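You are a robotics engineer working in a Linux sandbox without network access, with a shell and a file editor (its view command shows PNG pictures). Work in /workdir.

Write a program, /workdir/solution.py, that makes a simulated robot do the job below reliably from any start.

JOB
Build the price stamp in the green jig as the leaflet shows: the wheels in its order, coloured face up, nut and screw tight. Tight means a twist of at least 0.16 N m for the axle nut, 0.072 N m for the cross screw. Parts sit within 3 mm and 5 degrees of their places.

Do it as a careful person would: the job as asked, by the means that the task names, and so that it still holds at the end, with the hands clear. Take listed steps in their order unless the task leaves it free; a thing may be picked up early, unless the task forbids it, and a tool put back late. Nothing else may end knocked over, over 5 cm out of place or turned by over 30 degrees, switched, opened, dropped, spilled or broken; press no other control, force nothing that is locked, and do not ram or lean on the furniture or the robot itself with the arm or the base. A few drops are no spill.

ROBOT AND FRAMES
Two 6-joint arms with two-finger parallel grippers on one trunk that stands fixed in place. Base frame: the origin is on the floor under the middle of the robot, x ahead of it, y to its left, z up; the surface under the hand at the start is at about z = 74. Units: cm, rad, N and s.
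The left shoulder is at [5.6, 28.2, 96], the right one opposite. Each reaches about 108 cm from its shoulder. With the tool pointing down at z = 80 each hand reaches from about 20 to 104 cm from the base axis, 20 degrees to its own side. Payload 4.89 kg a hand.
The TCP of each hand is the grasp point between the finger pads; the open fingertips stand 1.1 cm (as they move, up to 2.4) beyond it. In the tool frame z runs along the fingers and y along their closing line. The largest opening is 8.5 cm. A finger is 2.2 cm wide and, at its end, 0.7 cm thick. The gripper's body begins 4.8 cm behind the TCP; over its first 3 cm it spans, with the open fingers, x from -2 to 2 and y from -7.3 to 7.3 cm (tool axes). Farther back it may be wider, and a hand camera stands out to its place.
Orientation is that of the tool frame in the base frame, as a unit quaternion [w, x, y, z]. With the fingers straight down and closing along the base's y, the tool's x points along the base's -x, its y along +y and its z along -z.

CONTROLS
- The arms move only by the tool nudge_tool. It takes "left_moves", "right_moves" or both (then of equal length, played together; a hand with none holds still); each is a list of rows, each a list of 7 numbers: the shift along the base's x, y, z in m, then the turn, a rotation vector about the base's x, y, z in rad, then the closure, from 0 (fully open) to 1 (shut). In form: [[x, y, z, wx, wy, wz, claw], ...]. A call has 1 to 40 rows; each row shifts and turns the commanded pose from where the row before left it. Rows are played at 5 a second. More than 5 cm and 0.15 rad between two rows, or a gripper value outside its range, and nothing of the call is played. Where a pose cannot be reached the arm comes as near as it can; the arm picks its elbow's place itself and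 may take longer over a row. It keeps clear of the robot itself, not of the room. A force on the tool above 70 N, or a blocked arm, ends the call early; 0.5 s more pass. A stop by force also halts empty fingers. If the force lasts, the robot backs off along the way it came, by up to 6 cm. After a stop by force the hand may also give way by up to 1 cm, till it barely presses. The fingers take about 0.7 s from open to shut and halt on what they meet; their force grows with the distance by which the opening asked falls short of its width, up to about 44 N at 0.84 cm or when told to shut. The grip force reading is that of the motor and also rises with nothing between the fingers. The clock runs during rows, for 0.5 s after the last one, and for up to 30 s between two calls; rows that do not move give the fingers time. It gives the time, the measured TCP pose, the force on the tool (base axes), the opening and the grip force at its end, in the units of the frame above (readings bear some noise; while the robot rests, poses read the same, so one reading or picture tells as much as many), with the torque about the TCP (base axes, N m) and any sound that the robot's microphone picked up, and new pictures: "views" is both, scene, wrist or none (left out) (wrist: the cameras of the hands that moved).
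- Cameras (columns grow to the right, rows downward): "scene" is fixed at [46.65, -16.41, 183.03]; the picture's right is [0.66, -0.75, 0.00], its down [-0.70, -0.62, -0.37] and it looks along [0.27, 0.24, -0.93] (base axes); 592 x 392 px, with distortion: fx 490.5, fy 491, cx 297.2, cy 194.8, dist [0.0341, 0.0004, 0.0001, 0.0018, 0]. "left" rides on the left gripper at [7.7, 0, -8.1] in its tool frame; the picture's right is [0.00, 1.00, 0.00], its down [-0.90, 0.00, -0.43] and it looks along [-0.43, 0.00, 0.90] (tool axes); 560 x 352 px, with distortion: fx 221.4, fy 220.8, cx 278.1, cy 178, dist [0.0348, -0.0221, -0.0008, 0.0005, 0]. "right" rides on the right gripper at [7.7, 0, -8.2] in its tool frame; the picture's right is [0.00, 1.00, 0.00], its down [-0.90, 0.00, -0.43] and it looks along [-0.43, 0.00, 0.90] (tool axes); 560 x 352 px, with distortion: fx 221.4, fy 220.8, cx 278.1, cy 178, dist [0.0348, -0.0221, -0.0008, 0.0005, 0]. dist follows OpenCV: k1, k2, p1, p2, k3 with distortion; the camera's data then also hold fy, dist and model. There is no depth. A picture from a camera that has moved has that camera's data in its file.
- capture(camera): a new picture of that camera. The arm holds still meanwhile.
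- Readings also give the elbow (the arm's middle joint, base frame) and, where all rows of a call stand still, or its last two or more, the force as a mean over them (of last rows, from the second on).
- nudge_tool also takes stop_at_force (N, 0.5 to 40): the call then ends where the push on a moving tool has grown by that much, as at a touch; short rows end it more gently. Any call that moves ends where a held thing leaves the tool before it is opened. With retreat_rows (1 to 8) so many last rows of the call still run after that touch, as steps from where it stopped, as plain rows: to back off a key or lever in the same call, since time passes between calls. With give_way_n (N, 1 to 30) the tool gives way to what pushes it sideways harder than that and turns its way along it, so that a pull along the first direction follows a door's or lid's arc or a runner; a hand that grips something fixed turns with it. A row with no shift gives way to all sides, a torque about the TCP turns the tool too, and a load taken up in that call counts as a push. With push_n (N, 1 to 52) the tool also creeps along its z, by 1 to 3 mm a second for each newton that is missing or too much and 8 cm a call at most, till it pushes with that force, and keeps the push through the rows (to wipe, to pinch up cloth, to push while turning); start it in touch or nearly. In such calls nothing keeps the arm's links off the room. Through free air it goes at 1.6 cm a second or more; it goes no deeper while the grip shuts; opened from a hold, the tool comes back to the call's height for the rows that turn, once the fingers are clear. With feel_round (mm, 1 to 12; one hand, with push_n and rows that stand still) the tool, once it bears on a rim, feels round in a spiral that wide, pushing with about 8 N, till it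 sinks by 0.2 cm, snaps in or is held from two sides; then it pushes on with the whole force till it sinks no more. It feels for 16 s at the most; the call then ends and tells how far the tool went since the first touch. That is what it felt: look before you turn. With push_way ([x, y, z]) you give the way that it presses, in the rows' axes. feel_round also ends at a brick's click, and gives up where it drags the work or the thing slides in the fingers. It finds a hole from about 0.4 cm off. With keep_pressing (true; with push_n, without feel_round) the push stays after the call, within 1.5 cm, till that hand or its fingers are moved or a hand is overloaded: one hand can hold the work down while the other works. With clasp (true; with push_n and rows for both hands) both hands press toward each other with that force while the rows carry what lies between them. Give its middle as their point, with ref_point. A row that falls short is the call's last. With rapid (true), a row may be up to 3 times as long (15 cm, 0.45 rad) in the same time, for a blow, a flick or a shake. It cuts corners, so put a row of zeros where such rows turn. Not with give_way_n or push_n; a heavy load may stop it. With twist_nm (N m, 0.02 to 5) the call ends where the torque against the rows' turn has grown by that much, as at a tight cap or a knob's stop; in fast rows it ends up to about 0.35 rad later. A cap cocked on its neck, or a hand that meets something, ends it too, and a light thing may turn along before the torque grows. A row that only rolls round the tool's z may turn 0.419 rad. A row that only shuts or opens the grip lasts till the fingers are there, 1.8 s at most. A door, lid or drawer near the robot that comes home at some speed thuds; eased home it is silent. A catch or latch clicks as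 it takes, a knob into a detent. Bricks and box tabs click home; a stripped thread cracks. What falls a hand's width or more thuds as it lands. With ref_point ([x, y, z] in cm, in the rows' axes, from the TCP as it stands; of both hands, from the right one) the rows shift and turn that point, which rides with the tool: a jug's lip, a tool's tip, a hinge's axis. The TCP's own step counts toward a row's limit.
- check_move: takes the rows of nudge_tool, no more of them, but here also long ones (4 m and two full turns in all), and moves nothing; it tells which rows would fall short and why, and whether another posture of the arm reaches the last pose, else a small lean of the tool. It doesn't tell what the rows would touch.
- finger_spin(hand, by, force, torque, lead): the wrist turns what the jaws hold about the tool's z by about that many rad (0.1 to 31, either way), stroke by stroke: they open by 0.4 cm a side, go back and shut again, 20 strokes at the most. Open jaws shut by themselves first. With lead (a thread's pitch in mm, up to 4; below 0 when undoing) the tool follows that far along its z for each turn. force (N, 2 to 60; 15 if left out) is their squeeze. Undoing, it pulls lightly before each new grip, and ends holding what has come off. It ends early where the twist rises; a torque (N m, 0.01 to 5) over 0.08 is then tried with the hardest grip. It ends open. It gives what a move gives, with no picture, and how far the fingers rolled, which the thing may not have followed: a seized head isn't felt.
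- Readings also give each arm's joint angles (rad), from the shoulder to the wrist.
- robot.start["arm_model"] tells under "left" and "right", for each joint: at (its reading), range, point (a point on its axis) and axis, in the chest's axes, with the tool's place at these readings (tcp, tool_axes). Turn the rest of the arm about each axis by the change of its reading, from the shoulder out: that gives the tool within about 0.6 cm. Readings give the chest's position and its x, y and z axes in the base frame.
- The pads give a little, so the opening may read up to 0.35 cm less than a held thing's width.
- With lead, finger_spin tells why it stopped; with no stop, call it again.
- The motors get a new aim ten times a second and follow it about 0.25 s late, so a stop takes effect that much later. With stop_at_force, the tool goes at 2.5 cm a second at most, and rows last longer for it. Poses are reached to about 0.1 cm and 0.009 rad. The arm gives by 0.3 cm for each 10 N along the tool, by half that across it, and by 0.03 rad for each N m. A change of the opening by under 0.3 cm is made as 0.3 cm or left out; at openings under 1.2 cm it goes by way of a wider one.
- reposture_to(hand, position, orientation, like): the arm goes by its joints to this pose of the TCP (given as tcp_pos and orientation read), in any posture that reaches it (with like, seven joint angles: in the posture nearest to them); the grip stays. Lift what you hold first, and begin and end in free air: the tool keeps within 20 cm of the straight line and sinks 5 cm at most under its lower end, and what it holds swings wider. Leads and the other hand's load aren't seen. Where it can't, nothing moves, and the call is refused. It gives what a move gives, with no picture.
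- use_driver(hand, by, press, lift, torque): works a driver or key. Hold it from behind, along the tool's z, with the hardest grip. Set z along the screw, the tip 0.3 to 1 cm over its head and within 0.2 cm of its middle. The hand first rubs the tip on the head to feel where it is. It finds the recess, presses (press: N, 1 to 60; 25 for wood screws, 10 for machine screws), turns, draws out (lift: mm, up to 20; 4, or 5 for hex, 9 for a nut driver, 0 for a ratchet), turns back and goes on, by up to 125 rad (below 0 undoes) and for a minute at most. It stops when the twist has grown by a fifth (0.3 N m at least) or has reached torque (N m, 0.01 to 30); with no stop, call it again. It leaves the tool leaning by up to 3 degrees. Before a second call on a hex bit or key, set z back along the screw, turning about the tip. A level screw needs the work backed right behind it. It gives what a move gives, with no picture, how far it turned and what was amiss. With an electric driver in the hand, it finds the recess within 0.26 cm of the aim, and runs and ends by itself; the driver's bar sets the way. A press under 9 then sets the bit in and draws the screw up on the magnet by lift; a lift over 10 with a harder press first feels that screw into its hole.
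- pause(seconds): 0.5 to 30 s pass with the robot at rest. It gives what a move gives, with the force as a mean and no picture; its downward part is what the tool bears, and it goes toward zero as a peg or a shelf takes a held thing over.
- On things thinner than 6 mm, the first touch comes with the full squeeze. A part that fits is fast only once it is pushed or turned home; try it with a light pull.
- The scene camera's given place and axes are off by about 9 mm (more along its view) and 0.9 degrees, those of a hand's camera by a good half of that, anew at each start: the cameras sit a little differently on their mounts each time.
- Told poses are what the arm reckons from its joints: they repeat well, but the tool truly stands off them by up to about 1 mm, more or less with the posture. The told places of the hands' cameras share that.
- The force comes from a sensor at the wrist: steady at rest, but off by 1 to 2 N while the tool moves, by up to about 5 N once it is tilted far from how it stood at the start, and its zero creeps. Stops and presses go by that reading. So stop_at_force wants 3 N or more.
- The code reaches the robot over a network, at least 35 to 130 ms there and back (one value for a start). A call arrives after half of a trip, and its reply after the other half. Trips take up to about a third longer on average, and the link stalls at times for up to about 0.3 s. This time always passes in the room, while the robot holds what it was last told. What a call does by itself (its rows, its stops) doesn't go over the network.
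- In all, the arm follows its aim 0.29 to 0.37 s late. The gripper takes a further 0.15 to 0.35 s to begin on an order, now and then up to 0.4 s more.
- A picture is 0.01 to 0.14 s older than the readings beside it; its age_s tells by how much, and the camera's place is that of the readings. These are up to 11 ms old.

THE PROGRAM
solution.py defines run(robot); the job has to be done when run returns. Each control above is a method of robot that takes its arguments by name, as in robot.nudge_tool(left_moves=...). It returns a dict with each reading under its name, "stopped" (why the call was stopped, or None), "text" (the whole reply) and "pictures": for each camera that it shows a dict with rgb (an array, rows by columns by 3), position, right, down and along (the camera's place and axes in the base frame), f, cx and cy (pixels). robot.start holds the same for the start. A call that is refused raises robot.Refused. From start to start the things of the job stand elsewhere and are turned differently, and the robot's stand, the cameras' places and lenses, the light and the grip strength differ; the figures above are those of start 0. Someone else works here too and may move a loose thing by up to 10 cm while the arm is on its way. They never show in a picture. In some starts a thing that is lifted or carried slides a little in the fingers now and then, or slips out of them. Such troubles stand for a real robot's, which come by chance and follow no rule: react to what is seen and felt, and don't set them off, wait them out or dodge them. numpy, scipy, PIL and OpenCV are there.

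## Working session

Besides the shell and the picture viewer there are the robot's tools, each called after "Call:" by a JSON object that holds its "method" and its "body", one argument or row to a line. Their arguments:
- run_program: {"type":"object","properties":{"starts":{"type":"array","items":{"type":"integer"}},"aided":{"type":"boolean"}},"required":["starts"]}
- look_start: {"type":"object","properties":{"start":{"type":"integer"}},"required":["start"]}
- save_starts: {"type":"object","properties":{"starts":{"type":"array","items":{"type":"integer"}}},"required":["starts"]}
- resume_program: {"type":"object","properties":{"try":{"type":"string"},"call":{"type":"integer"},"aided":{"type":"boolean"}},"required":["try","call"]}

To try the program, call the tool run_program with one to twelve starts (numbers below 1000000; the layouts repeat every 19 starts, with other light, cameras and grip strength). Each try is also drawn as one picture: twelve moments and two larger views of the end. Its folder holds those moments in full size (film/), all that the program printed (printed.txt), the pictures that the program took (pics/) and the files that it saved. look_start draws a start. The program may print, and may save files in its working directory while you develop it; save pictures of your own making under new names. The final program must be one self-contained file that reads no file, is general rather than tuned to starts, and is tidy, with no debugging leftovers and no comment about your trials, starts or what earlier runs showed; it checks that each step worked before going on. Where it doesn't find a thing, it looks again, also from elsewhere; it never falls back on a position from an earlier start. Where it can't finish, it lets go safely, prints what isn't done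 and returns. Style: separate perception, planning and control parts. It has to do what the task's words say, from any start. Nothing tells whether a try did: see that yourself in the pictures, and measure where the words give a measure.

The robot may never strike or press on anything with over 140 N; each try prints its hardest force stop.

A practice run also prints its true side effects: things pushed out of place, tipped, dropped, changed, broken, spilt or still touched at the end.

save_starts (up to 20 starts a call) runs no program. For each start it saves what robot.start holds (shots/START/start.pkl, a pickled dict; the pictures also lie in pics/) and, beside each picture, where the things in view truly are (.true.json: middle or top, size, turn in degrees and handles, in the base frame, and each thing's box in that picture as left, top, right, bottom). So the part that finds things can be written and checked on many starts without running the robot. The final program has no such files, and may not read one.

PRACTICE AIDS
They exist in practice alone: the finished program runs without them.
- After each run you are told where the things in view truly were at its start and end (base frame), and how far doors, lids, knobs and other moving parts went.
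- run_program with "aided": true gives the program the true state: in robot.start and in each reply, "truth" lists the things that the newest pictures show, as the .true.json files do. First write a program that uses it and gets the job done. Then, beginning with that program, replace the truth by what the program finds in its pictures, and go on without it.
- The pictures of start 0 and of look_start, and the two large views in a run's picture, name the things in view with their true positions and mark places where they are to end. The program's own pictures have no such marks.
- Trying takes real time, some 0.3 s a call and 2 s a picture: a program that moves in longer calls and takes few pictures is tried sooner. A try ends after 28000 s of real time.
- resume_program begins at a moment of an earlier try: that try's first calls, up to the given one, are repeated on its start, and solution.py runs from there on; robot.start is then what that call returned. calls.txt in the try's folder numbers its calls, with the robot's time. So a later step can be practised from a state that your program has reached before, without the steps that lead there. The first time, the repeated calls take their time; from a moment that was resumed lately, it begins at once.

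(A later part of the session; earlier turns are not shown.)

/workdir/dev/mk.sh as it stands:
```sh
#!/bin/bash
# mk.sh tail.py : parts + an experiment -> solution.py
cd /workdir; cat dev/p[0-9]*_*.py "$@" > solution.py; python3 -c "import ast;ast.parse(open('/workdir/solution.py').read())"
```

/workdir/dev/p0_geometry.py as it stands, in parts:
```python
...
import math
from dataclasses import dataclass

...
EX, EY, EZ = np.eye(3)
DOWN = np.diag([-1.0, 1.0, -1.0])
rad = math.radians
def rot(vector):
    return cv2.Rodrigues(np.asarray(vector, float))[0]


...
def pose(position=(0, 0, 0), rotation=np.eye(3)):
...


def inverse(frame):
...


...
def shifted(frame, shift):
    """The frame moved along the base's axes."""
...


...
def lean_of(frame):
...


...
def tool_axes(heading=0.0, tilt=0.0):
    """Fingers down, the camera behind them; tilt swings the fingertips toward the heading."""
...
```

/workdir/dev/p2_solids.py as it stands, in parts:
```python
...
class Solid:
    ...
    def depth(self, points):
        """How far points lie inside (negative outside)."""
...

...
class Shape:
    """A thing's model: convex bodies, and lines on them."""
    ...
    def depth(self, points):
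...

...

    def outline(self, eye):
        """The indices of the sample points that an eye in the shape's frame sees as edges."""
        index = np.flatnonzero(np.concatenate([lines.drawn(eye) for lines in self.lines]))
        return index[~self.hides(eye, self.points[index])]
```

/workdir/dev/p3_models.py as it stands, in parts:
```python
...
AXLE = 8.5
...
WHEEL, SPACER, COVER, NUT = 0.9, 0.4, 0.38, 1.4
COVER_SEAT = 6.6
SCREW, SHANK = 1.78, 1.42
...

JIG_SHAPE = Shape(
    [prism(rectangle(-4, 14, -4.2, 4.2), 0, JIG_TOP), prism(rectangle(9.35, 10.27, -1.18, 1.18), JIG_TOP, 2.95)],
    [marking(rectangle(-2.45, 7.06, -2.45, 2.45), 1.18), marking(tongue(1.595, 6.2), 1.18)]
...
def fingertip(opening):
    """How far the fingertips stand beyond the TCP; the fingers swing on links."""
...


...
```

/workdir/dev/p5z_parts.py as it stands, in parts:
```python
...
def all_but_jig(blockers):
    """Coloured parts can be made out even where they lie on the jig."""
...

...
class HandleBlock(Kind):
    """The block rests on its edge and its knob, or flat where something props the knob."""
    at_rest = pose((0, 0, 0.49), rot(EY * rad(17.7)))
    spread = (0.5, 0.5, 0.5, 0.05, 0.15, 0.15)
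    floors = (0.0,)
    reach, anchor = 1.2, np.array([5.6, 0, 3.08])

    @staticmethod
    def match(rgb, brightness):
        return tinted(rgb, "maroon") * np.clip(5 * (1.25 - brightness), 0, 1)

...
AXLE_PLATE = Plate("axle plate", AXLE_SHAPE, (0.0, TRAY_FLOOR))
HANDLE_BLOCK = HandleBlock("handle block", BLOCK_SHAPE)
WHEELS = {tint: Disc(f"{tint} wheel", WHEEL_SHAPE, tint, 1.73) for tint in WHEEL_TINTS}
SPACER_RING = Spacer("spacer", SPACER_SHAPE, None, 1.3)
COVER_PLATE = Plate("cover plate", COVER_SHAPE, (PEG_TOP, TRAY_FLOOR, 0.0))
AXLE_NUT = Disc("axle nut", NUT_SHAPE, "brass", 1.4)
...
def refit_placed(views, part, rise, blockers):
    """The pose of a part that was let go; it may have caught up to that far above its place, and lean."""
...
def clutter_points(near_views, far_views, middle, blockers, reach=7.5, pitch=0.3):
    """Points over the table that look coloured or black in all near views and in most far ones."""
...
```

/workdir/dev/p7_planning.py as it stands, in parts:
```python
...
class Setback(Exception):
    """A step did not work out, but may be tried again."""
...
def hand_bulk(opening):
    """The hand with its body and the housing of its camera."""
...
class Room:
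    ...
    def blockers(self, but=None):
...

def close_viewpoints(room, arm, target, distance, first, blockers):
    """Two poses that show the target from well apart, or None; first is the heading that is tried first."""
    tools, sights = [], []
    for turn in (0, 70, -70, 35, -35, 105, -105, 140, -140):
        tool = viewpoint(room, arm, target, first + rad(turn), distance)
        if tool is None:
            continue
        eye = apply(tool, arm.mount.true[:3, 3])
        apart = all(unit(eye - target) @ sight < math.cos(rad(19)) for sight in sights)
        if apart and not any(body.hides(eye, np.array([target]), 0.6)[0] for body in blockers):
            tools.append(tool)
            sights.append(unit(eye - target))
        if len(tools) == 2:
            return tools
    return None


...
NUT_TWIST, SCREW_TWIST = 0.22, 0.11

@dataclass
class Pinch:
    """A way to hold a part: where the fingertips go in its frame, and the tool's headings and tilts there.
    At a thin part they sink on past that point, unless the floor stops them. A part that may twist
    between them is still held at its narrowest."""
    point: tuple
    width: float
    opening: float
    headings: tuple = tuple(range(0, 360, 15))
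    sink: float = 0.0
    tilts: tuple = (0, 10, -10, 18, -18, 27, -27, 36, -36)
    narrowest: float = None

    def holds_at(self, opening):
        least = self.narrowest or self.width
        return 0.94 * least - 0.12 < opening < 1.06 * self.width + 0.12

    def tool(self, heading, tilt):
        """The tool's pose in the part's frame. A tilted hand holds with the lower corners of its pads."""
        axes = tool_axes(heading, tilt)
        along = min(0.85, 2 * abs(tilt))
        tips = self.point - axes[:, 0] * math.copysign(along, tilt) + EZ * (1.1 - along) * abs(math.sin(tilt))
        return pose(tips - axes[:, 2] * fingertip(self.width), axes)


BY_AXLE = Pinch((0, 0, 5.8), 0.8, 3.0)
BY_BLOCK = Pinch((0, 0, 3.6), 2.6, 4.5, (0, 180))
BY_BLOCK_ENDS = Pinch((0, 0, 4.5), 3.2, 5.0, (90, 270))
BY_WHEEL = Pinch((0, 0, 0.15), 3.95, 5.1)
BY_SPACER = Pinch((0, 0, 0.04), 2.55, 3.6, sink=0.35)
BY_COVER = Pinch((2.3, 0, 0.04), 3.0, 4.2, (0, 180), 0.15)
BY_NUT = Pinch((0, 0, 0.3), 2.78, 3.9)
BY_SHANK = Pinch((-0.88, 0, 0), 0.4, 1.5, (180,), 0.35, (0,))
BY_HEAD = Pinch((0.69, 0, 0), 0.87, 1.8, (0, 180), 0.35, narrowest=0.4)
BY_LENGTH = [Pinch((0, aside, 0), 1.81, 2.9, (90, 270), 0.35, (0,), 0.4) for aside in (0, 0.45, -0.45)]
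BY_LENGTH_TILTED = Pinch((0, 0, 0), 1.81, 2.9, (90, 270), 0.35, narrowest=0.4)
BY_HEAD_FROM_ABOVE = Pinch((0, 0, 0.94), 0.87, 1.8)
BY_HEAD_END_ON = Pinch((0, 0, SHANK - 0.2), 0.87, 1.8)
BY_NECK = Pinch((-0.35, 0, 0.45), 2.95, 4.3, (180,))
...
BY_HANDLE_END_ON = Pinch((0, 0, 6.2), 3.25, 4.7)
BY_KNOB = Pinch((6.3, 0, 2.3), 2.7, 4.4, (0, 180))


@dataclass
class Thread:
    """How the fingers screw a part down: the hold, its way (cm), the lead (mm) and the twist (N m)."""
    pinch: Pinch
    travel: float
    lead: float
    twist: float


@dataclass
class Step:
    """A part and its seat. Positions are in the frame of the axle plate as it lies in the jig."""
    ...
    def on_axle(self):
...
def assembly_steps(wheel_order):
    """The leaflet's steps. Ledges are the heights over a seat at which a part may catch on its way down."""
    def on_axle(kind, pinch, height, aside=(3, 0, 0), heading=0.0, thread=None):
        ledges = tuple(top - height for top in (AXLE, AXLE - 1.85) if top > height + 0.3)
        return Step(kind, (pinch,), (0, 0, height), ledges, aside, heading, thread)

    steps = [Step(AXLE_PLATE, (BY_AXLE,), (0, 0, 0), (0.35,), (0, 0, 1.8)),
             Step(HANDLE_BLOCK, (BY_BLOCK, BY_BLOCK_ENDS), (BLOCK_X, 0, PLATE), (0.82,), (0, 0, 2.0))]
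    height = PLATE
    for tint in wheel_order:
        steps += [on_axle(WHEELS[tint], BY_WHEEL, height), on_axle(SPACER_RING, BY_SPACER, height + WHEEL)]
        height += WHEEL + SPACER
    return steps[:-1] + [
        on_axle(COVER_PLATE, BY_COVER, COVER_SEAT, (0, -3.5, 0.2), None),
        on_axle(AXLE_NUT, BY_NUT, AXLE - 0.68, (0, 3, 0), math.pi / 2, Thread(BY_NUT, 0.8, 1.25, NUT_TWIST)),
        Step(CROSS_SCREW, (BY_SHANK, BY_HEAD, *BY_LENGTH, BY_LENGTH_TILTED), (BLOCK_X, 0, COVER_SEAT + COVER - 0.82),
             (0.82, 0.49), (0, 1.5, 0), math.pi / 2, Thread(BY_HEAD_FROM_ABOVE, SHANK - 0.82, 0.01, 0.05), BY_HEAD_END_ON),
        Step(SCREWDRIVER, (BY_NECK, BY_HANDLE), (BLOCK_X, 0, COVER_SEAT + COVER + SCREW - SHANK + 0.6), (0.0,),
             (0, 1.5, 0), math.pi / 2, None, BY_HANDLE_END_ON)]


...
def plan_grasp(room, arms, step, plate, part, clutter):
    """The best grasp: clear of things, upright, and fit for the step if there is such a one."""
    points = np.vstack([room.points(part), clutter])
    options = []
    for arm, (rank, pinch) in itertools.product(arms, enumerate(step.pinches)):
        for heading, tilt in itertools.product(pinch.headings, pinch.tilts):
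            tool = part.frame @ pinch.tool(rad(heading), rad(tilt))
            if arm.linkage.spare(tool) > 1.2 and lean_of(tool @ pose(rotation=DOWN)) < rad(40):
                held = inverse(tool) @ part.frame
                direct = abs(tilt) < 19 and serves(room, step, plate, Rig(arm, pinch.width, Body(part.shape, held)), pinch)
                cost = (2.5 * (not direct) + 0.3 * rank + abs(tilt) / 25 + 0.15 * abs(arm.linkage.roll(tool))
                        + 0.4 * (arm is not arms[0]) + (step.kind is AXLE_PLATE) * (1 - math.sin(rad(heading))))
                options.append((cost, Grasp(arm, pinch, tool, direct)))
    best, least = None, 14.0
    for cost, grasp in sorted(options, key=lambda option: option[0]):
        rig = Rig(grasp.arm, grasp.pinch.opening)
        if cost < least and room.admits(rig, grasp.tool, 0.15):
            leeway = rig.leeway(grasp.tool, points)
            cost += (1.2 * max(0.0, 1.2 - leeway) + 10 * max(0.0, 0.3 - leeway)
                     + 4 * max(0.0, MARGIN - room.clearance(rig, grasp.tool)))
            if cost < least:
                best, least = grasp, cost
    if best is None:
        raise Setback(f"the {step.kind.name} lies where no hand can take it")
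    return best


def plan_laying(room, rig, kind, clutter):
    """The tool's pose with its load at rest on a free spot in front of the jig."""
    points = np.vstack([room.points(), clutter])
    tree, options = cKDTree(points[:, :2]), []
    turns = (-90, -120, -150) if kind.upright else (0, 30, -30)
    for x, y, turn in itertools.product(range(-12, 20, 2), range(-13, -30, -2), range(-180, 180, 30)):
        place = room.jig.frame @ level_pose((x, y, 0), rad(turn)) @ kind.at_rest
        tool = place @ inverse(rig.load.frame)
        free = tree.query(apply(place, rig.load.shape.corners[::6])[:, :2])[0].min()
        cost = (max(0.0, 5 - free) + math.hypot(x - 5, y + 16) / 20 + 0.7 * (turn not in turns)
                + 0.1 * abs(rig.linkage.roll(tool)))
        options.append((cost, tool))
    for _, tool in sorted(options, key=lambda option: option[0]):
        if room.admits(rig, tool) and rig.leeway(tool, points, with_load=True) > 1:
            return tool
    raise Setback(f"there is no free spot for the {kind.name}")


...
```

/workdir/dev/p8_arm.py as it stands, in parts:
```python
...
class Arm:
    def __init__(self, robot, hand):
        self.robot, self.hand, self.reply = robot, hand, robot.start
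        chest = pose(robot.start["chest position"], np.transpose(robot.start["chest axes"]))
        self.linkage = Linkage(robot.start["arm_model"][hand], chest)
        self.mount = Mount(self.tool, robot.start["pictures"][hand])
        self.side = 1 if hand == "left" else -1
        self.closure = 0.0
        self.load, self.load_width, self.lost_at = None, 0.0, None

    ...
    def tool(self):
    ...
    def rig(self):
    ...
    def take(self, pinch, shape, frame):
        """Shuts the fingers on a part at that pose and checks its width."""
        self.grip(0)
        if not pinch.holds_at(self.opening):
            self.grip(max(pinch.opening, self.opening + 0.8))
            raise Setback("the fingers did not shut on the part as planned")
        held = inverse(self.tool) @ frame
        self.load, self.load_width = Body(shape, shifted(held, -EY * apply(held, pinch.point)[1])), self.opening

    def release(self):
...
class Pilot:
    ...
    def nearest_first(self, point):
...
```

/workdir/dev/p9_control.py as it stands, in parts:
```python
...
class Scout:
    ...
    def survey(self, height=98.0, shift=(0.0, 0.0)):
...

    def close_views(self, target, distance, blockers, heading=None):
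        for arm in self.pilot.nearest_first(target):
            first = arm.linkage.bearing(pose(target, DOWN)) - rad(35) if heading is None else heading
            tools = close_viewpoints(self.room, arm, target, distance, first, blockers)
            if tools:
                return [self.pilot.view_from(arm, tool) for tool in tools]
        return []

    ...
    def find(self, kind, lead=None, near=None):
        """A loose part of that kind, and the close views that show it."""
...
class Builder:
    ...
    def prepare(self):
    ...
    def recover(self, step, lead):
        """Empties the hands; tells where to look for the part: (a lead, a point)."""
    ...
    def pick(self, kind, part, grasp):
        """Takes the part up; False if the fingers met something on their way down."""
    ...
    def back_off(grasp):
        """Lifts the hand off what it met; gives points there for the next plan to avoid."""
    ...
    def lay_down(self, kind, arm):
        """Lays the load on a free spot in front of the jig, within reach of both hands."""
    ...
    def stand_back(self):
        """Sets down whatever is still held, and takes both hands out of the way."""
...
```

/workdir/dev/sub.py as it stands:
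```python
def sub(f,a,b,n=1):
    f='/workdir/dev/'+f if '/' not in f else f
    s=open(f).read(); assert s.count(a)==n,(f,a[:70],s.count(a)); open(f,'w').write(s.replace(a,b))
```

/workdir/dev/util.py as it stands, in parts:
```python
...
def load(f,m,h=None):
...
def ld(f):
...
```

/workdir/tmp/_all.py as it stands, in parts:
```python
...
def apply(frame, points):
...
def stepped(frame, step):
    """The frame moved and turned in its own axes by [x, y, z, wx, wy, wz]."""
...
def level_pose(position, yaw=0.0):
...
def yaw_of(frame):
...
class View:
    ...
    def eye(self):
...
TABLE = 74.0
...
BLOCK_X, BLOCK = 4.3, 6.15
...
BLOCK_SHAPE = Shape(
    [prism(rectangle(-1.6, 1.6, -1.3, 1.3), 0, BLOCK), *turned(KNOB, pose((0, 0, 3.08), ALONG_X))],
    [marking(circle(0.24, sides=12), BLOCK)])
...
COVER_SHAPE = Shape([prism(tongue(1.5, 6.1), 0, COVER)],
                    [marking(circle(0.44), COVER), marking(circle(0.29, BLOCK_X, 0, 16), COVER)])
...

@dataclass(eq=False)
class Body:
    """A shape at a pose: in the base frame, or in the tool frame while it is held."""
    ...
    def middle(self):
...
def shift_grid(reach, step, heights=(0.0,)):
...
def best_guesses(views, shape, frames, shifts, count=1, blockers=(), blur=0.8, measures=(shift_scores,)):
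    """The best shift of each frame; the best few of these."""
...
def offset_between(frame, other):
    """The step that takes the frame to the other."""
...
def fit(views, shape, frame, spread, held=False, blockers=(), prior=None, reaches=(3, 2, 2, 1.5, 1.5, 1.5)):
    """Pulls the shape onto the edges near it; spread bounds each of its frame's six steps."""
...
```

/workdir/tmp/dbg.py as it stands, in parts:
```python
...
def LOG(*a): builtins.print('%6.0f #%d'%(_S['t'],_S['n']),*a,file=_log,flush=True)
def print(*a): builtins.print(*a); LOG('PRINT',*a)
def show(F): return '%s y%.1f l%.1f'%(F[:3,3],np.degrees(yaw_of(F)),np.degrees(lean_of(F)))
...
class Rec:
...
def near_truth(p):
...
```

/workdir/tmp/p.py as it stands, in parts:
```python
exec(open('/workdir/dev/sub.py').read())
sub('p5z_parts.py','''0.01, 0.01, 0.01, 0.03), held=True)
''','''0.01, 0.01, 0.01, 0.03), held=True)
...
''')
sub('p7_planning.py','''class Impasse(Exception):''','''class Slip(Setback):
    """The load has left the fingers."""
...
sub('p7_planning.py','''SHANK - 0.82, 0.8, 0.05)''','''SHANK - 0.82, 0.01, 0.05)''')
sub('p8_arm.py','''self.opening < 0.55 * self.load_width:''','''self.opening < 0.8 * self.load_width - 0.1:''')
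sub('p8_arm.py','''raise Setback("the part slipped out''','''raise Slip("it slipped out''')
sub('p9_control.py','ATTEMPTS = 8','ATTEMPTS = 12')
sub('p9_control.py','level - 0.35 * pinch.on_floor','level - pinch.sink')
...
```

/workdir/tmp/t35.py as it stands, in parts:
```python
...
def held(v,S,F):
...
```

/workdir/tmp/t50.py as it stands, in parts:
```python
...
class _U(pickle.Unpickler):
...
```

```bash
cd /workdir; cat > tmp/t65.py <<'E'
exec(open('/workdir/tmp/t50.py').read().split('out=')[0])
for run in sorted(glob.glob('/workdir/runs/03[16]_start*')+glob.glob('/workdir/runs/029_start*')):
    T=open(run+'/log.txt').read()
    m=re.search(r'\[(\d+), (\d+)\] \|[^\n]*\n[^\n]*#(\d+) STEP cross screw',T)
    if not m: continue
    vs=[ld(run+'/w%04d.pkl'%int(n)) for n in m.groups()[:2]]
    b=_U(open(run+'/ck%04d.pkl'%int(m.group(3)),'rb')).load()
    st={x.shape:x for x in b.room.stamp}
    c=refit_placed(vs,st[COVER_SHAPE],0,b.room.blockers(st[COVER_SHAPE])); k=refit_placed(vs,st[BLOCK_SHAPE],0,b.room.blockers(st[BLOCK_SHAPE]))
    tr={t['name']:t for t in vs[-1].truth}
    hole=apply(c.frame,(BLOCK_X,0,0))-k.frame[:3,3]
    scr=T.split('STEP cross screw')[-1].split('STEP screwdriver')[0]; scr=scr[scr.rfind('goal ['):]
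    print(os.path.basename(run),'jig %.1f before %.1f'%(np.degrees(yaw_of(b.room.jig.frame)),np.degrees(yaw_of(st[COVER_SHAPE].frame))),'after %.1f s%.2f'%(np.degrees(yaw_of(c.frame)),c.support),'true',tr['cover plate']['yaw'],tr['cover plate']['centre'],'block',tr['handle block']['yaw'],'%.1f s%.2f'%(np.degrees(yaw_of(k.frame)),k.support),'hole',hole[:2].round(2),len(re.findall('lower touch',scr)),flush=True)
E
export OMP_NUM_THREADS=1 OPENBLAS_NUM_THREADS=1; time python3 tmp/t65.py
```

```text
029_start41 jig -89.9 before -90.1 after -88.9 s0.87 true -89.0 [69.8, 6.3, 81.8] block -88.0 -88.0 s0.93 hole [-0.07  0.02] 1
029_start43 jig -90.1 before -88.9 after -87.6 s0.75 true -88.0 [69.8, 6.3, 81.8] block -88.0 -88.7 s0.88 hole [0.04 0.05] 1
029_start46 jig -90.0 before -89.6 after -88.8 s0.75 true -89.0 [64.8, 1.2, 81.8] block -90.0 -89.9 s0.88 hole [-0.03  0.1 ] 0
029_start48 jig -90.1 before -89.5 after -88.4 s0.85 true -88.0 [64.8, 11.3, 81.8] block -88.0 -88.5 s0.91 hole [-0.    0.01] 3
029_start49 jig -90.0 before -89.5 after -88.9 s0.87 true -89.0 [69.8, 16.2, 81.8] block -89.0 -89.2 s0.93 hole [-0.02  0.  ] 7
029_start50 jig -90.1 before -88.9 after -88.4 s0.90 true -88.0 [79.9, 6.3, 81.8] block -88.0 -88.3 s0.93 hole [0.05 0.05] 6
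029_start51 jig -90.1 before -90.0 after -88.2 s0.79 true -89.0 [64.8, 6.2, 81.8] block -88.0 -88.3 s0.90 hole [0.01 0.01] 5
031_start40 jig -90.1 before -90.3 after -89.8 s0.84 true -90.0 [69.8, 11.2, 81.8] block -89.0 -89.3 s0.89 hole [-0.09  0.07] 3
031_start47 jig -90.0 before -89.6 after -88.8 s0.76 true -89.0 [74.8, 1.2, 81.8] block -89.0 -89.0 s0.89 hole [0.01 0.06] 0
031_start52 jig -90.0 before -89.6 after -88.6 s0.73 true -89.0 [79.8, 1.3, 81.8] block -89.0 -88.9 s0.78 hole [-0.05 -0.04] 1
031_start53 jig -90.0 before -90.3 after -89.0 s0.75 true -89.0 [74.8, 6.3, 81.8] block -89.0 -89.3 s0.84 hole [-0.01  0.02] 1
031_start54 jig -90.0 before -90.0 after -88.5 s0.85 true -89.0 [74.8, 6.3, 81.8] block -89.0 -88.5 s0.93 hole [0.01 0.02] 1
031_start55 jig -89.9 before -89.3 after -88.4 s0.75 true -89.0 [69.9, 1.2, 81.8] block -89.0 -89.3 s0.81 hole [0.01 0.  ] 3
031_start56 jig -90.1 before -89.7 after -88.6 s0.75 true -89.0 [74.8, 6.2, 81.8] block -89.0 -88.4 s0.78 hole [-0.  0.] 3
031_start57 jig -90.0 before -89.3 after -87.8 s0.77 true -88.0 [79.9, 6.2, 81.8] block -89.0 -89.3 s0.88 hole [0.03 0.03] 0
036_start58 jig -90.1 before -90.2 after -87.8 s0.87 true -88.0 [74.8, 11.2, 81.8] block -88.0 -87.8 s0.93 hole [0.07 0.07] 9
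036_start59 jig -90.1 before -92.4 after -92.6 s0.75 true -93.0 [69.6, 11.2, 81.8] block -89.0 -89.6 s0.74 hole [-0.39 -0.01] 0
036_start60 jig -90.1 before -89.1 after -88.0 s0.84 true -88.0 [69.9, 6.2, 81.8] block -89.0 -89.2 s0.92 hole [0.05 0.03] 1
036_start61 jig -90.2 before -88.5 after -88.3 s0.68 true -89.0 [74.8, 6.2, 81.8] block -88.0 -87.9 s0.65 hole [-0.    0.14] 1
036_start62 jig -90.0 before -89.3 after -88.4 s0.85 true -89.0 [69.8, 6.3, 81.8] block -89.0 -89.0 s0.89 hole [0.03 0.  ] 1
036_start63 jig -90.1 before -89.3 after -88.3 s0.74 true -89.0 [64.8, 1.2, 81.8] block -89.0 -89.3 s0.72 hole [0.02 0.14] 5
036_start64 jig -90.1 before -88.8 after -88.5 s0.72 true -89.0 [74.8, 1.2, 81.8] block -89.0 -89.1 s0.79 hole [ 0.   -0.05] 5
036_start65 jig -90.1 before -90.1 after -88.6 s0.75 true -89.0 [64.8, 1.3, 81.8] block -88.0 -88.5 s0.89 hole [0.01 0.06] 5
036_start66 jig -90.0 before -90.0 after -87.8 s0.81 true -88.0 [74.8, 1.3, 81.8] block -88.0 -88.2 s0.90 hole [0.09 0.02] 3
036_start67 jig -90.1 before -88.8 after -88.0 s0.78 true -88.0 [64.8, 11.3, 81.8] block -89.0 -89.3 s0.86 hole [-0.05  0.06] 3
036_start68 jig -90.1 before -88.5 after -87.9 s0.80 true -88.0 [69.8, 16.3, 81.8] block -88.0 -88.4 s0.79 hole [-0.04  0.01] 3
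real	0m34.657s
user	0m22.581s
sys	0m0.777s
```

```bash
cd /workdir; cat > tmp/ed.py <<'E'
exec(open('/workdir/dev/sub.py').read())
sub('p2_solids.py','''    def outline(self, eye):''','''    def on_floor(self, axes):
        """Its pose when it is turned so and set on the floor, with its middle over the origin."""
        corners = self.corners @ axes.T
        return pose((*-(corners.min(0) + corners.max(0))[:2] / 2, -corners[:, 2].min()), axes)

    def outline(self, eye):''')
sub('p3_models.py','''
JIG_SHAPE = Shape(''','''
# Attitudes in which a fall may leave a part
UPRIGHT, UPSIDE_DOWN = np.eye(3), rot(EX * math.pi)
ON_RIM, ON_BACK = rot(EY * rad(90)), rot(EY * rad(-90))
ON_SIDE = {side: rot(EX * rad(90 * side)) for side in (1, -1)}
ON_EDGE_AND_AXLE = {side: rot(EX * rad(97.5 * side)) for side in (1, -1)}
ON_KNOB = rot(EY * rad(17.7))
ON_HEAD = rot(EY * rad(100))

JIG_SHAPE = Shape(''')
P='p7_planning.py'
sub(P,'''    between them is still held at its narrowest."""''','''    between them is still held at its narrowest. A part that lies in a wrong attitude is taken with the tool
    tilted one way, and laid down with the tool tilted the other way."""''')
sub(P,'''    narrowest: float = None
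''','''    narrowest: float = None
    attitude: np.ndarray = field(default_factory=UPRIGHT.copy)
    laying_tilt: float = None
''')
sub(P,'''@dataclass
class Pinch:''','''@dataclass(eq=False)
class Pinch:''')
sub('p0_geometry.py','import dataclass','import dataclass, field')
sub(P,'''        axes = tool_axes(heading, tilt)
        along = min(0.85, 2 * abs(tilt))
        tips = self.point - axes[:, 0] * math.copysign(along, tilt) + EZ * (1.1 - along) * abs(math.sin(tilt))
        return pose(tips - axes[:, 2] * fingertip(self.width), axes)
''','''        axes, up = self.attitude.T @ tool_axes(heading, tilt), self.attitude[2]
        along = min(0.85, 2 * abs(tilt))
        tips = self.point - axes[:, 0] * math.copysign(along, tilt) + up * (1.1 - along) * abs(math.sin(tilt))
        return pose(tips - axes[:, 2] * fingertip(self.width), axes)


def turning(attitude, point, width, headings, tilt, laying_tilt):
    """A pinch that turns a part out of that attitude."""
    return Pinch(point, width, width + 1.4, tuple(headings), 0.0, (tilt,), None, attitude, laying_tilt)
''')
sub(P,'BY_HEAD_END_ON = Pinch((0, 0, SHANK - 0.2), 0.87, 1.8)','BY_HEAD_END_ON = Pinch((0, 0, SHANK - 0.2), 0.87, 1.8, laying_tilt=30)')
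sub(P,'''BY_KNOB = Pinch((6.3, 0, 2.3), 2.7, 4.4, (0, 180))
''','''BY_KNOB = Pinch((6.3, 0, 2.3), 2.7, 4.4, (0, 180))

RIGHTING_PLATE = [turning(ON_EDGE_AND_AXLE[side], (0, -0.55 * side, 5.6), 0.8, [-90 * side], -40, 52) for side in (1, -1)]
RIGHTING_BLOCK = [turning(ON_BACK, (-1.0, 0, 5.8), 2.6, [180], -38, 50),
                  *(turning(ON_SIDE[side], (0, -side, 5.9), 3.2, [-90 * side], -38, 50) for side in (1, -1)),
                  *(turning(UPSIDE_DOWN, (0, -0.7 * side, 1.6), 3.2, [90 * side], -38, 52) for side in (1, -1))]
RIGHTING_WHEEL = [turning(UPSIDE_DOWN, (0, 0, 0.75), 4.0, range(0, 360, 18), -47, 43),
                  turning(ON_RIM, (1.3, 0, 1.5), 4.0, [180], 40, -45)]
RIGHTING_NUT = [turning(UPSIDE_DOWN, (0, 0, 1.25), 2.78, range(0, 360, 15), -48, 42),
                turning(ON_RIM, (0.9, 0, 1.9), 2.78, [180], 35, -45)]
RIGHTING_SCREW = [turning(ON_HEAD, (0.1, 0, 0.35), 0.4, range(0, 360, 15), -30, 25)]
''')
sub(P,'''    def on_axle(kind, pinch, height, aside=(3, 0, 0), heading=0.0, thread=None):''','''    def on_axle(kind, pinches, height, aside=(3, 0, 0), heading=0.0, thread=None):''')
sub(P,'return Step(kind, (pinch,), (0, 0, height)','return Step(kind, pinches, (0, 0, height)')
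sub(P,'''    steps = [Step(AXLE_PLATE, (BY_AXLE,), (0, 0, 0), (0.35,), (0, 0, 1.8)),
             Step(HANDLE_BLOCK, (BY_BLOCK, BY_BLOCK_ENDS), (BLOCK_X''','''    steps = [Step(AXLE_PLATE, (BY_AXLE, *RIGHTING_PLATE), (0, 0, 0), (0.35,), (0, 0, 1.8)),
             Step(HANDLE_BLOCK, (BY_BLOCK, BY_BLOCK_ENDS, *RIGHTING_BLOCK), (BLOCK_X''')
sub(P,'''        steps += [on_axle(WHEELS[tint], BY_WHEEL, height), on_axle(SPACER_RING, BY_SPACER, height + WHEEL)]''','''        steps += [on_axle(WHEELS[tint], (BY_WHEEL, *RIGHTING_WHEEL), height), on_axle(SPACER_RING, (BY_SPACER,), height + WHEEL)]''')
sub(P,'on_axle(COVER_PLATE, BY_COVER,','on_axle(COVER_PLATE, (BY_COVER,),')
sub(P,'''on_axle(AXLE_NUT, BY_NUT, AXLE - 0.68, (0, 3, 0), math.pi / 2, Thread(BY_NUT, 0.8, 1.25, NUT_TWIST)),''','''on_axle(AXLE_NUT, (BY_NUT, *RIGHTING_NUT), AXLE - 0.68, (0, 3, 0), math.pi / 2, Thread(BY_NUT, 0.8, 1.25, NUT_TWIST)),''')
sub(P,'''(BY_SHANK, BY_HEAD, *BY_LENGTH, BY_LENGTH_TILTED), (BLOCK_X, 0, COVER_SEAT + COVER - 0.82),
             (0.82, 0.49), (0, 1.5, 0), math.pi / 2, Thread''','''(BY_SHANK, BY_HEAD, *BY_LENGTH, BY_LENGTH_TILTED, *RIGHTING_SCREW),
             (BLOCK_X, 0, COVER_SEAT + COVER - 0.82), (0.82, 0.49), (0, 1.5, 0), math.pi / 2,
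             Thread''')
sub(P,'''    for arm, (rank, pinch) in itertools.product(arms, enumerate(step.pinches)):
''','''    pinches = [pinch for pinch in step.pinches if part.frame[2, :3] @ pinch.attitude[2] > math.cos(rad(40))]
    for arm, (rank, pinch) in itertools.product(arms, enumerate(pinches)):
''')
sub(P,'lean_of(tool @ pose(rotation=DOWN)) < rad(40):','lean_of(tool @ pose(rotation=DOWN)) < rad(max(40, abs(tilt) + 8)):')
sub(P,'''    turns = (-90, -120, -150) if kind.upright else (0, 30, -30)
''','''    turns, rest = (-90, -120, -150) if kind.upright else (0, 30, -30), kind.at_rest
    if rig.arm.pinch.laying_tilt is not None:
        turns, rest = (60, 90, 120), rig.load.shape.on_floor(tool_axes(0, rad(rig.arm.pinch.laying_tilt)) @ rig.load.frame[:3, :3])
''')
sub(P,'rad(turn)) @ kind.at_rest','rad(turn)) @ rest')
P='p8_arm.py'
sub(P,'self.load, self.load_width, self.lost_at = None, 0.0, None','self.load, self.pinch, self.load_width, self.lost_at = None, None, 0.0, None')
sub(P,'''        self.load, self.load_width = Body(shape, shifted(held, -EY * apply(held, pinch.point)[1])), self.opening
''','''        self.load = Body(shape, shifted(held, -EY * apply(held, pinch.point)[1]))
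        self.pinch, self.load_width = pinch, self.opening
''')
sub('p5z_parts.py','at_rest = pose((0, 0, 0.49), rot(EY * rad(17.7)))','at_rest = pose((0, 0, 0.49), ON_KNOB)')
E
python3 tmp/ed.py
cat > tmp/t66.py <<'E'
exec(open('/workdir/tmp/t50.py').read().split('out=')[0])
steps={s.kind.name:s for s in assembly_steps(['red'])}
hand=lambda o: hand_bulk(o)
for name,st in steps.items():
    for p in st.pinches:
        if p.laying_tilt is None: continue
        F=st.kind.shape.on_floor(p.attitude if not (name=='handle block' and p.attitude is UPSIDE_DOWN) else ON_KNOB@UPSIDE_DOWN)
        T=F@p.tool(rad(p.headings[0]),rad(p.tilts[0])); held=inverse(T)@F
        R=st.kind.shape.on_floor(tool_axes(0,rad(p.laying_tilt))@held[:3,:3]); T2=R@inverse(held)
        def low(T,o):
            H=hand_bulk(o); return 'pads %.2f housing %.2f rest %.2f'%(min(apply(T,H.solids[k].corners)[:,2].min() for k in (1,4)),apply(T,H.solids[-1].corners)[:,2].min(),min(apply(T,H.solids[k].corners)[:,2].min() for k in (0,2,3,5,6,7)))
        loc=apply(held,st.kind.shape.points)
        # contact patch: part points near the pad plane inside the pad
        gap=-hand_bulk(round(p.opening,1)).depth(loc).max()
        print(name,p.headings[0],'pick:',low(T,round(p.opening,1)),'| lay:',low(T2,round(p.width,1)),'lean %.0f'%np.degrees(lean_of(R)),'gap to open hand %.2f'%gap,'point in tool',apply(held,p.point).round(2))
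E
python3 tmp/t66.py
```

```text
axle plate -90 pick: pads 0.28 housing 4.76 rest 0.89 | lay: pads 4.12 housing 2.92 rest 4.71 lean 6 gap to open hand 0.70 point in tool [-0.95  0.    2.54]
axle plate 90 pick: pads 0.28 housing 4.76 rest 0.89 | lay: pads 4.12 housing 2.92 rest 4.71 lean 6 gap to open hand 0.70 point in tool [-0.95 -0.    2.54]
handle block 180 pick: pads 0.71 housing 5.41 rest 1.32 | lay: pads 4.33 housing 3.56 rest 4.92 lean 2 gap to open hand 0.70 point in tool [-0.94  0.    2.49]
handle block -90 pick: pads 0.50 housing 5.13 rest 1.11 | lay: pads 4.42 housing 3.62 rest 5.01 lean 2 gap to open hand 0.49 point in tool [-0.94 -0.    2.45]
handle block 90 pick: pads 0.50 housing 5.13 rest 1.11 | lay: pads 4.42 housing 3.62 rest 5.01 lean 2 gap to open hand 0.49 point in tool [-0.94  0.    2.45]
handle block 90 pick: pads 4.04 housing 8.58 rest 4.47 | lay: pads 0.52 housing -0.74 rest 1.11 lean 90 gap to open hand 0.70 point in tool [-0.94  0.    2.45]
handle block -90 pick: pads 4.04 housing 8.58 rest 4.47 | lay: pads 0.52 housing -0.74 rest 1.11 lean 90 gap to open hand 0.70 point in tool [-0.94 -0.    2.45]
red wheel 0 pick: pads 0.31 housing 3.29 rest 0.90 | lay: pads 0.63 housing 1.40 rest 1.23 lean 90 gap to open hand 0.64 point in tool [-0.98 -0.    2.36]
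red wheel 180 pick: pads 0.83 housing 2.13 rest 1.44 | lay: pads 0.19 housing 3.68 rest 0.79 lean 5 gap to open hand 0.64 point in tool [ 0.95 -0.    2.36]
axle nut 0 pick: pads 0.25 housing 3.19 rest 0.84 | lay: pads 0.07 housing 1.16 rest 0.67 lean 90 gap to open hand 0.73 point in tool [-0.99  0.    2.49]
axle nut 180 pick: pads 0.59 housing 3.19 rest 1.20 | lay: pads 0.48 housing 4.06 rest 1.08 lean 10 gap to open hand 0.73 point in tool [0.93 0.   2.48]
cross screw 0 pick: pads 0.79 housing 6.93 rest 1.39 | lay: pads -0.01 housing 4.99 rest 0.59 lean 45 gap to open hand 0.46 point in tool [-0.91  0.    2.52]
```

```bash
cd /workdir; cat > tmp/ed.py <<'E'
exec(open('/workdir/dev/sub.py').read())
P='p7_planning.py'
sub(P,'3.2, [90 * side], -38, 52)','3.2, [-90 * side], 40, -48)')
sub(P,'''def close_viewpoints(room, arm, target, distance, first, blockers):''','''def close_viewpoints(room, arm, target, distance, first, blockers, tilt=0.0):''')
sub(P,'first + rad(turn), distance)','first + rad(turn), distance, tilt)')
P='p9_control.py'
sub(P,'def close_views(self, target, distance, blockers, heading=None):','def close_views(self, target, distance, blockers, heading=None, tilt=0.0):')
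sub(P,'target, distance, first, blockers)','target, distance, first, blockers, tilt)')
E
python3 tmp/ed.py; python3 tmp/t66.py | sed -n 6,7p
cat > tmp/e20.py <<'E'

import dataclasses
class Rev(Pinch):
    def tool(s,heading,tilt): return level_pose((0,0,0),heading)@s.base.tool(rad(s.base.headings[0]),rad(s.base.tilts[0]))
def rev(base,attitude,headings=(0,)):
    r=Rev(base.point,base.width,base.opening,tuple(headings),0.0,(abs(base.laying_tilt),),None,attitude,base.tilts[0]); r.base=base; return r
def look_at(b,kind,lead,tag):
    bl=b.room.blockers(b.room.strays.get(kind))
    vs=b.scout.close_views(lead.middle,kind.distance,all_but_jig(bl))
    ax=lead.frame[:3,2]
    vs+=b.scout.close_views(lead.middle,kind.distance,all_but_jig(bl),math.atan2(ax[1],ax[0]),rad(25))
    fr=[stepped(lead.frame,[0,0,0,*t]) for t in [(0,0,0),*(np.eye(3)*.15),*(np.eye(3)*-.15),*(np.eye(3)*.3),*(np.eye(3)*-.3)]]
    gs=best_guesses(vs,kind.shape,fr,shift_grid(1.2,0.2,(-.4,-.2,0,.2)),3,bl)
    p=max((fit(vs,kind.shape,g,(.5,.5,.5,.15,.15,.15),blockers=bl) for g in gs),key=lambda x:x.support)
    LOG('UPSET',tag,kind.name,[v.n for v in vs],show(p.frame),'s%.2f'%p.support,'moved',offset_between(lead.frame,p.frame),near_truth(p.middle))
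    pickle.dump(dict(kind=kind.name,tag=tag,views=[v.n for v in vs],frame=p.frame,lead=lead.frame),open('u%04d.pkl'%vs[0].n,'wb'))
    if kind in b.room.strays: b.room.strays[kind]=p
    return p,vs
def turn(b,step,part,views,pinches):
    st=dataclasses.replace(step,pinches=(BY_KNOB.__class__((0,0,0),1,1,()),*pinches))
    cl=clutter_points(views,b.scout.survey_views,part.middle,[*b.room.easels,part])
    g=plan_grasp(b.room,b.pilot.nearest_first(part.middle),st,b.plate,part,cl)
    if not b.pick(step.kind,part,g): b.back_off(g); raise Setback('touched')
    return b.lay_down(step.kind,g.arm)
def trial(b,step,seq):
    kind=step.kind
    try:
        part,views=b.scout.find(kind,b.room.strays.get(kind))
        g=plan_grasp(b.room,b.pilot.nearest_first(part.middle),step,b.plate,part,clutter_points(views,b.scout.survey_views,part.middle,[*b.room.easels,part]))
        b.pick(kind,part,g); lead=b.lay_down(kind,g.arm); part,views=b.scout.find(kind,lead)
        for tag,pinches in seq:
            LOG('TURN',kind.name,tag)
            lead=turn(b,step,part,views,pinches or step.pinches[1:])
            if tag=='up':
                b.scout.close_views(np.array([*lead.middle[:2]+(3,-4),TABLE+1]),28,[])
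                part,views=b.scout.find(kind,lead)
            else:
                part,views=look_at(b,kind,lead,tag)
                b.scout.close_views(np.array([*part.middle[:2]+(-4,5),TABLE+1]),28,[])
    except Setback as e:
        print('trial failed',kind.name,e)
        try: b.recover(step,None)
        except Exception as e: print('recover failed',e)
def run(robot):
  try:
    b=Builder(Rec(robot)); b.prepare(); S=b.steps
    plate,block,wheel,nut,screw=S[0],S[1],S[2],S[-3],S[-2]
    which=WHICH[round(b.room.jig.frame[0,3]/5)*5,round((b.room.jig.frame[1,3]-3.5)/5)*5]
    if which==0:
        trial(b,block,[('side',[rev(p,UPRIGHT) for p in RIGHTING_BLOCK[1:3]]),('down',[rev(p,ON_SIDE[s]) for p in RIGHTING_BLOCK[3:] for s in (1,-1)]),('side',None),('up',None),('back',[rev(RIGHTING_BLOCK[0],UPRIGHT)]),('up',None)])
    if which==1:
        trial(b,plate,[('side',[rev(RIGHTING_PLATE[0],UPRIGHT)]),('up',None),('side',[rev(RIGHTING_PLATE[1],UPRIGHT)]),('up',None)])
        b.scout.survey(93)
        trial(b,screw,[('head',[turning(UPRIGHT,(-0.6,0,0),0.4,[180],-50,42)]),('up',None)])
    if which==2:
        for w in (S[2],S[4]): trial(b,w,[('rim',[rev(RIGHTING_WHEEL[1],UPRIGHT,range(0,360,36))]),('down',[rev(RIGHTING_WHEEL[0],ON_RIM,(0,180))]),('rim',None),('up',None)])
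    if which==3:
        trial(b,nut,[('rim',[rev(RIGHTING_NUT[1],UPRIGHT,range(0,360,30))]),('down',[rev(RIGHTING_NUT[0],ON_RIM,(0,180))]),('rim',None),('up',None)])
        trial(b,S[-5],[('rim',[rev(RIGHTING_WHEEL[1],UPRIGHT,range(0,360,36))]),('down',[rev(RIGHTING_WHEEL[0],ON_RIM,(0,180))])])
    b.stand_back()
  except Exception: LOG(traceback.format_exc()); raise
E
grep -h " jig " runs/036_start*/log.txt | cut -c1-60; ls -d runs/036*
```

```text
handle block -90 pick: pads 4.04 housing 5.50 rest 4.46 | lay: pads 0.71 housing 3.73 rest 1.31 lean 92 gap to open hand 0.70 point in tool [0.95 0.   2.45]
handle block 90 pick: pads 4.04 housing 5.50 rest 4.46 | lay: pads 0.71 housing 3.73 rest 1.31 lean 92 gap to open hand 0.70 point in tool [ 0.95 -0.    2.45]
    72 #43 jig [74.79 13.44 74.  ] y-90.1 l0.0 0.86 easel [8
    85 #53 jig [69.82 13.49 74.  ] y-90.1 l0.0 0.61 easel [8
    68 #43 jig [69.78  8.54 74.01] y-90.1 l0.0 0.81 easel [8
    68 #43 jig [74.8   8.43 74.  ] y-90.2 l0.0 0.84 easel [9
    71 #43 jig [69.75  8.51 74.  ] y-90.0 l0.0 0.80 easel [8
   105 #63 jig [64.8   3.44 74.  ] y-90.1 l0.0 0.71 easel [8
    70 #43 jig [74.73  3.49 74.  ] y-90.1 l0.0 0.77 easel [8
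    69 #43 jig [64.83  3.52 74.  ] y-90.1 l0.0 0.85 easel [8
    69 #43 jig [74.76  3.5  74.  ] y-90.0 l0.0 0.82 easel [8
    70 #43 jig [64.9  13.47 74.  ] y-90.1 l0.0 0.80 easel [7
    73 #43 jig [69.76 18.52 74.  ] y-90.1 l0.0 0.71 easel [8
    72 #43 jig [79.81  8.55 74.  ] y-90.1 l0.0 0.78 easel [9
runs/036_start58
runs/036_start59
runs/036_start60
runs/036_start61
runs/036_start62
runs/036_start63
runs/036_start64
runs/036_start65
runs/036_start66
runs/036_start67
runs/036_start68
runs/036_start69
```

```bash
cd /workdir; echo "WHICH={(80,5):0,(75,10):1,(75,0):2,(70,5):3}" > tmp/w.py; dev/mk.sh tmp/dbg.py tmp/w.py tmp/e20.py
```

```text
(no output)
```

Call:
{"method": "run_program", "body": {
  "starts": [69,58,66,60],
  "aided": true
}}

```text
start 69: the program ran to its end; ended at 214 s after 97 calls; force stops 0; side effects: none; picture: runs/038_start69/film.png
truly, at the start (base frame, cm): axle plate middle [79.8, -11.0, 78.2], turned 10.0 degrees; handle block middle [70.6, -3.1, 76.5], turned 75.0 degrees; cover plate middle [69.3, -20.9, 75.5], turned -85.0 degrees; type wheel middle [106.3, 31.4, 74.4], turned -37.0 degrees; spacer middle [75.8, 37.7, 75.5], turned -91.0 degrees; type wheel middle [93.1, 45.2, 74.4], turned -168.0 degrees; spacer middle [75.7, 31.9, 75.5], turned -91.0 degrees; type wheel middle [68.9, 11.4, 74.4], turned -3.0 degrees; spacer middle [75.6, 26.1, 75.5], turned -91.0 degrees; type wheel middle [89.4, 33.9, 74.4], turned 69.0 degrees; spacer middle [75.5, 20.3, 75.5], turned -91.0 degrees; type wheel middle [87.9, 16.7, 74.4], turned 54.0 degrees; axle nut middle [93.8, -26.8, 74.7], turned -26.0 degrees; cross screw middle [79.8, -36.4, 74.9], turned -107.0 degrees; type wheel tray middle [68.0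, 29.1, 74.8], turned -91.0 degrees; stubby screwdriver middle [70.3, -32.3, 76.1], turned -85.0 degrees
truly, at the end (base frame, cm): axle plate middle [79.8, -11.0, 78.2], turned 10.0 degrees; handle block middle [67.5, -4.2, 75.4], turned 81.0 degrees; cover plate middle [69.3, -20.9, 75.5], turned -85.0 degrees; type wheel middle [106.3, 31.4, 74.4], turned -37.0 degrees; spacer middle [75.8, 37.7, 75.5], turned -91.0 degrees; type wheel middle [93.1, 45.2, 74.4], turned -168.0 degrees; spacer middle [75.7, 31.9, 75.5], turned -91.0 degrees; type wheel middle [68.9, 11.4, 74.4], turned -3.0 degrees; spacer middle [75.6, 26.1, 75.5], turned -91.0 degrees; type wheel middle [89.4, 33.9, 74.4], turned 69.0 degrees; spacer middle [75.5, 20.3, 75.5], turned -91.0 degrees; type wheel middle [87.9, 16.7, 74.4], turned 54.0 degrees; axle nut middle [93.8, -26.8, 74.7], turned -26.0 degrees; cross screw middle [79.8, -36.4, 74.9], turned -107.0 degrees; type wheel tray middle [68.0, 29.1, 74.8], turned -91.0 degrees; stubby screwdriver middle [70.3, -32.3, 76.1], turned -85.0 degrees
trial failed handle block it slipped out of the fingers

start 58: the program ran to its end; ended at 557 s after 248 calls; force stops 0; side effects: none; picture: runs/038_start58/film.png
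truly, at the start (base frame, cm): axle plate middle [74.8, -13.3, 78.7], turned -76.0 degrees; handle block middle [54.1, 2.8, 76.5], turned -123.0 degrees; cover plate middle [69.3, -8.6, 75.5], turned -91.0 degrees; type wheel middle [84.0, 12.5, 74.4], turned 117.0 degrees; spacer middle [81.4, 44.2, 75.5], turned -90.0 degrees; type wheel middle [100.1, 37.2, 74.4], turned 114.0 degrees; spacer middle [81.4, 38.4, 75.5], turned -90.0 degrees; type wheel middle [64.8, 12.6, 74.4], turned -137.0 degrees; spacer middle [81.4, 32.6, 75.5], turned -90.0 degrees; type wheel middle [66.5, 34.4, 74.9], turned -14.0 degrees; spacer middle [81.4, 26.8, 75.5], turned -90.0 degrees; type wheel middle [80.2, 56.9, 74.4], turned -114.0 degrees; axle nut middle [80.3, -33.6, 74.7], turned -59.0 degrees; cross screw middle [59.2, -32.3, 74.3], turned 126.0 degrees; stubby screwdriver middle [69.1, -20.1, 76.1], turned -91.0 degrees; type wheel tray middle [73.8, 35.5, 74.8], turned -90.0 degrees
truly, at the end (base frame, cm): axle plate middle [50.8, 11.4, 78.2], turned -120.0 degrees; handle block middle [54.1, 2.8, 76.5], turned -123.0 degrees; cover plate middle [69.3, -8.6, 75.5], turned -91.0 degrees; type wheel middle [84.0, 12.5, 74.4], turned 117.0 degrees; spacer middle [81.4, 44.2, 75.5], turned -90.0 degrees; type wheel middle [100.1, 37.2, 74.4], turned 114.0 degrees; spacer middle [81.4, 38.4, 75.5], turned -90.0 degrees; type wheel middle [64.8, 12.6, 74.4], turned -137.0 degrees; spacer middle [81.4, 32.6, 75.5], turned -90.0 degrees; type wheel middle [66.5, 34.4, 74.9], turned -14.0 degrees; spacer middle [81.4, 26.8, 75.5], turned -90.0 degrees; type wheel middle [80.2, 56.9, 74.4], turned -114.0 degrees; axle nut middle [80.3, -33.6, 74.7], turned -59.0 degrees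; cross screw middle [57.3, 20.0, 74.3], turned 51.0 degrees; letter s block middle [67.0, -47.9, 75.7], turned -94.0 degrees; stubby screwdriver middle [69.1, -20.1, 76.1], turned -91.0 degrees
trial failed axle plate the axle plate lies where no hand can take it

start 66: the program ran to its end; ended at 518 s after 221 calls; force stops 0; side effects: none; picture: runs/038_start66/film.png
truly, at the start (base frame, cm): axle plate middle [83.9, -8.2, 78.2], turned 59.0 degrees; handle block middle [82.4, 4.0, 76.5], turned -121.0 degrees; cover plate middle [67.3, -21.0, 75.5], turned -90.0 degrees; type wheel middle [74.3, 20.4, 74.9], turned 97.0 degrees; spacer middle [81.4, 34.2, 75.5], turned -90.0 degrees; type wheel middle [52.4, 30.1, 74.4], turned -61.0 degrees; spacer middle [81.4, 28.4, 75.5], turned -90.0 degrees; type wheel middle [62.6, -9.5, 74.4], turned -109.0 degrees; spacer middle [81.4, 22.6, 75.5], turned -90.0 degrees; type wheel middle [58.0, 5.0, 74.4], turned -134.0 degrees; spacer middle [81.4, 16.8, 75.5], turned -90.0 degrees; type wheel middle [76.4, 45.8, 74.4], turned 40.0 degrees; axle nut middle [94.5, -41.4, 74.7], turned 101.0 degrees; cross screw middle [87.4, -15.3, 74.4], turned 75.0 degrees; stubby screwdriver middle [67.3, -32.5, 76.1], turned -90.0 degrees; frame tray middle [73.8, -27.5, 75.1], turned -90.0 degrees
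truly, at the end (base frame, cm): axle plate middle [83.9, -8.2, 78.2], turned 59.0 degrees; handle block middle [82.4, 4.0, 76.5], turned -121.0 degrees; cover plate middle [67.3, -21.0, 75.5], turned -90.0 degrees; type wheel middle [55.2, -5.0, 76.0], turned 62.0 degrees; spacer middle [81.4, 34.2, 75.5], turned -90.0 degrees; type wheel middle [57.4, -2.7, 75.9], turned -125.0 degrees; spacer middle [81.4, 28.4, 75.5], turned -90.0 degrees; type wheel middle [62.6, -9.5, 74.4], turned -109.0 degrees; type wheel middle [58.0, 5.0, 74.4], turned -134.0 degrees; spacer middle [81.4, 16.8, 75.5], turned -90.0 degrees; type wheel middle [76.4, 45.8, 74.4], turned 40.0 degrees; axle nut middle [94.5, -41.4, 74.7], turned 101.0 degrees; cross screw middle [87.4, -15.3, 74.4], turned 75.0 degrees; stubby screwdriver middle [67.3, -32.5, 76.1], turned -90.0 degrees; frame tray middle [73.8, -27.5, 75.1], turned -90.0 degrees; type wheel tray middle [73.8, 25.5, 74.8], turned -90.0 degrees
trial failed red wheel the red wheel lies where no hand can take it
trial failed blue wheel the left arm was held up on its way
recover failed the blue wheel could not be laid down

start 60: the program ran to its end; ended at 391 s after 169 calls; force stops 0; side effects: none; picture: runs/038_start60/film.png
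truly, at the start (base frame, cm): axle plate middle [54.9, -10.2, 78.2], turned -164.0 degrees; handle block middle [73.6, -28.7, 77.0], turned -119.0 degrees; cover plate middle [63.5, -16.6, 75.5], turned -92.0 degrees; type wheel middle [86.1, 39.3, 74.4], turned -48.0 degrees; spacer middle [73.6, 44.0, 75.5], turned -89.0 degrees; type wheel middle [74.7, 20.1, 74.4], turned -73.0 degrees; spacer middle [73.7, 38.2, 75.5], turned -89.0 degrees; type wheel middle [51.7, -1.1, 74.4], turned 88.0 degrees; spacer middle [73.8, 32.4, 75.5], turned -89.0 degrees; type wheel middle [59.8, 1.5, 74.4], turned -148.0 degrees; spacer middle [73.9, 26.6, 75.5], turned -89.0 degrees; type wheel middle [52.4, 9.5, 74.4], turned -82.0 degrees; axle nut middle [65.9, -41.8, 74.7], turned -29.0 degrees; cross screw middle [67.1, -27.8, 74.8], turned -111.0 degrees; stubby screwdriver middle [63.1, -28.1, 76.1], turned -92.0 degrees; type wheel tray middle [66.2, 35.2, 74.8], turned -89.0 degrees
truly, at the end (base frame, cm): axle plate middle [54.9, -10.2, 78.2], turned -164.0 degrees; handle block middle [73.6, -28.7, 77.0], turned -119.0 degrees; cover plate middle [63.5, -16.6, 75.5], turned -92.0 degrees; type wheel middle [86.1, 39.3, 74.4], turned -48.0 degrees; spacer middle [73.6, 44.0, 75.5], turned -89.0 degrees; type wheel middle [74.7, 20.1, 74.4], turned -73.0 degrees; spacer middle [73.7, 38.2, 75.5], turned -89.0 degrees; type wheel middle [51.7, -1.1, 74.4], turned 88.0 degrees; spacer middle [73.8, 32.4, 75.5], turned -89.0 degrees; type wheel middle [59.8, 1.5, 74.4], turned -148.0 degrees; spacer middle [73.9, 26.6, 75.5], turned -89.0 degrees; type wheel middle [49.0, 7.0, 76.0], turned -120.0 degrees; axle nut middle [44.1, 3.9, 74.7], turned -116.0 degrees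; cross screw middle [67.1, -27.8, 74.8], turned -111.0 degrees; stubby screwdriver middle [63.1, -28.1, 76.1], turned -92.0 degrees; type wheel tray middle [66.2, 35.2, 74.8], turned -89.0 degrees
trial failed axle nut the axle nut lies where no hand can take it
trial failed yellow wheel the yellow wheel lies where no hand can take it
```

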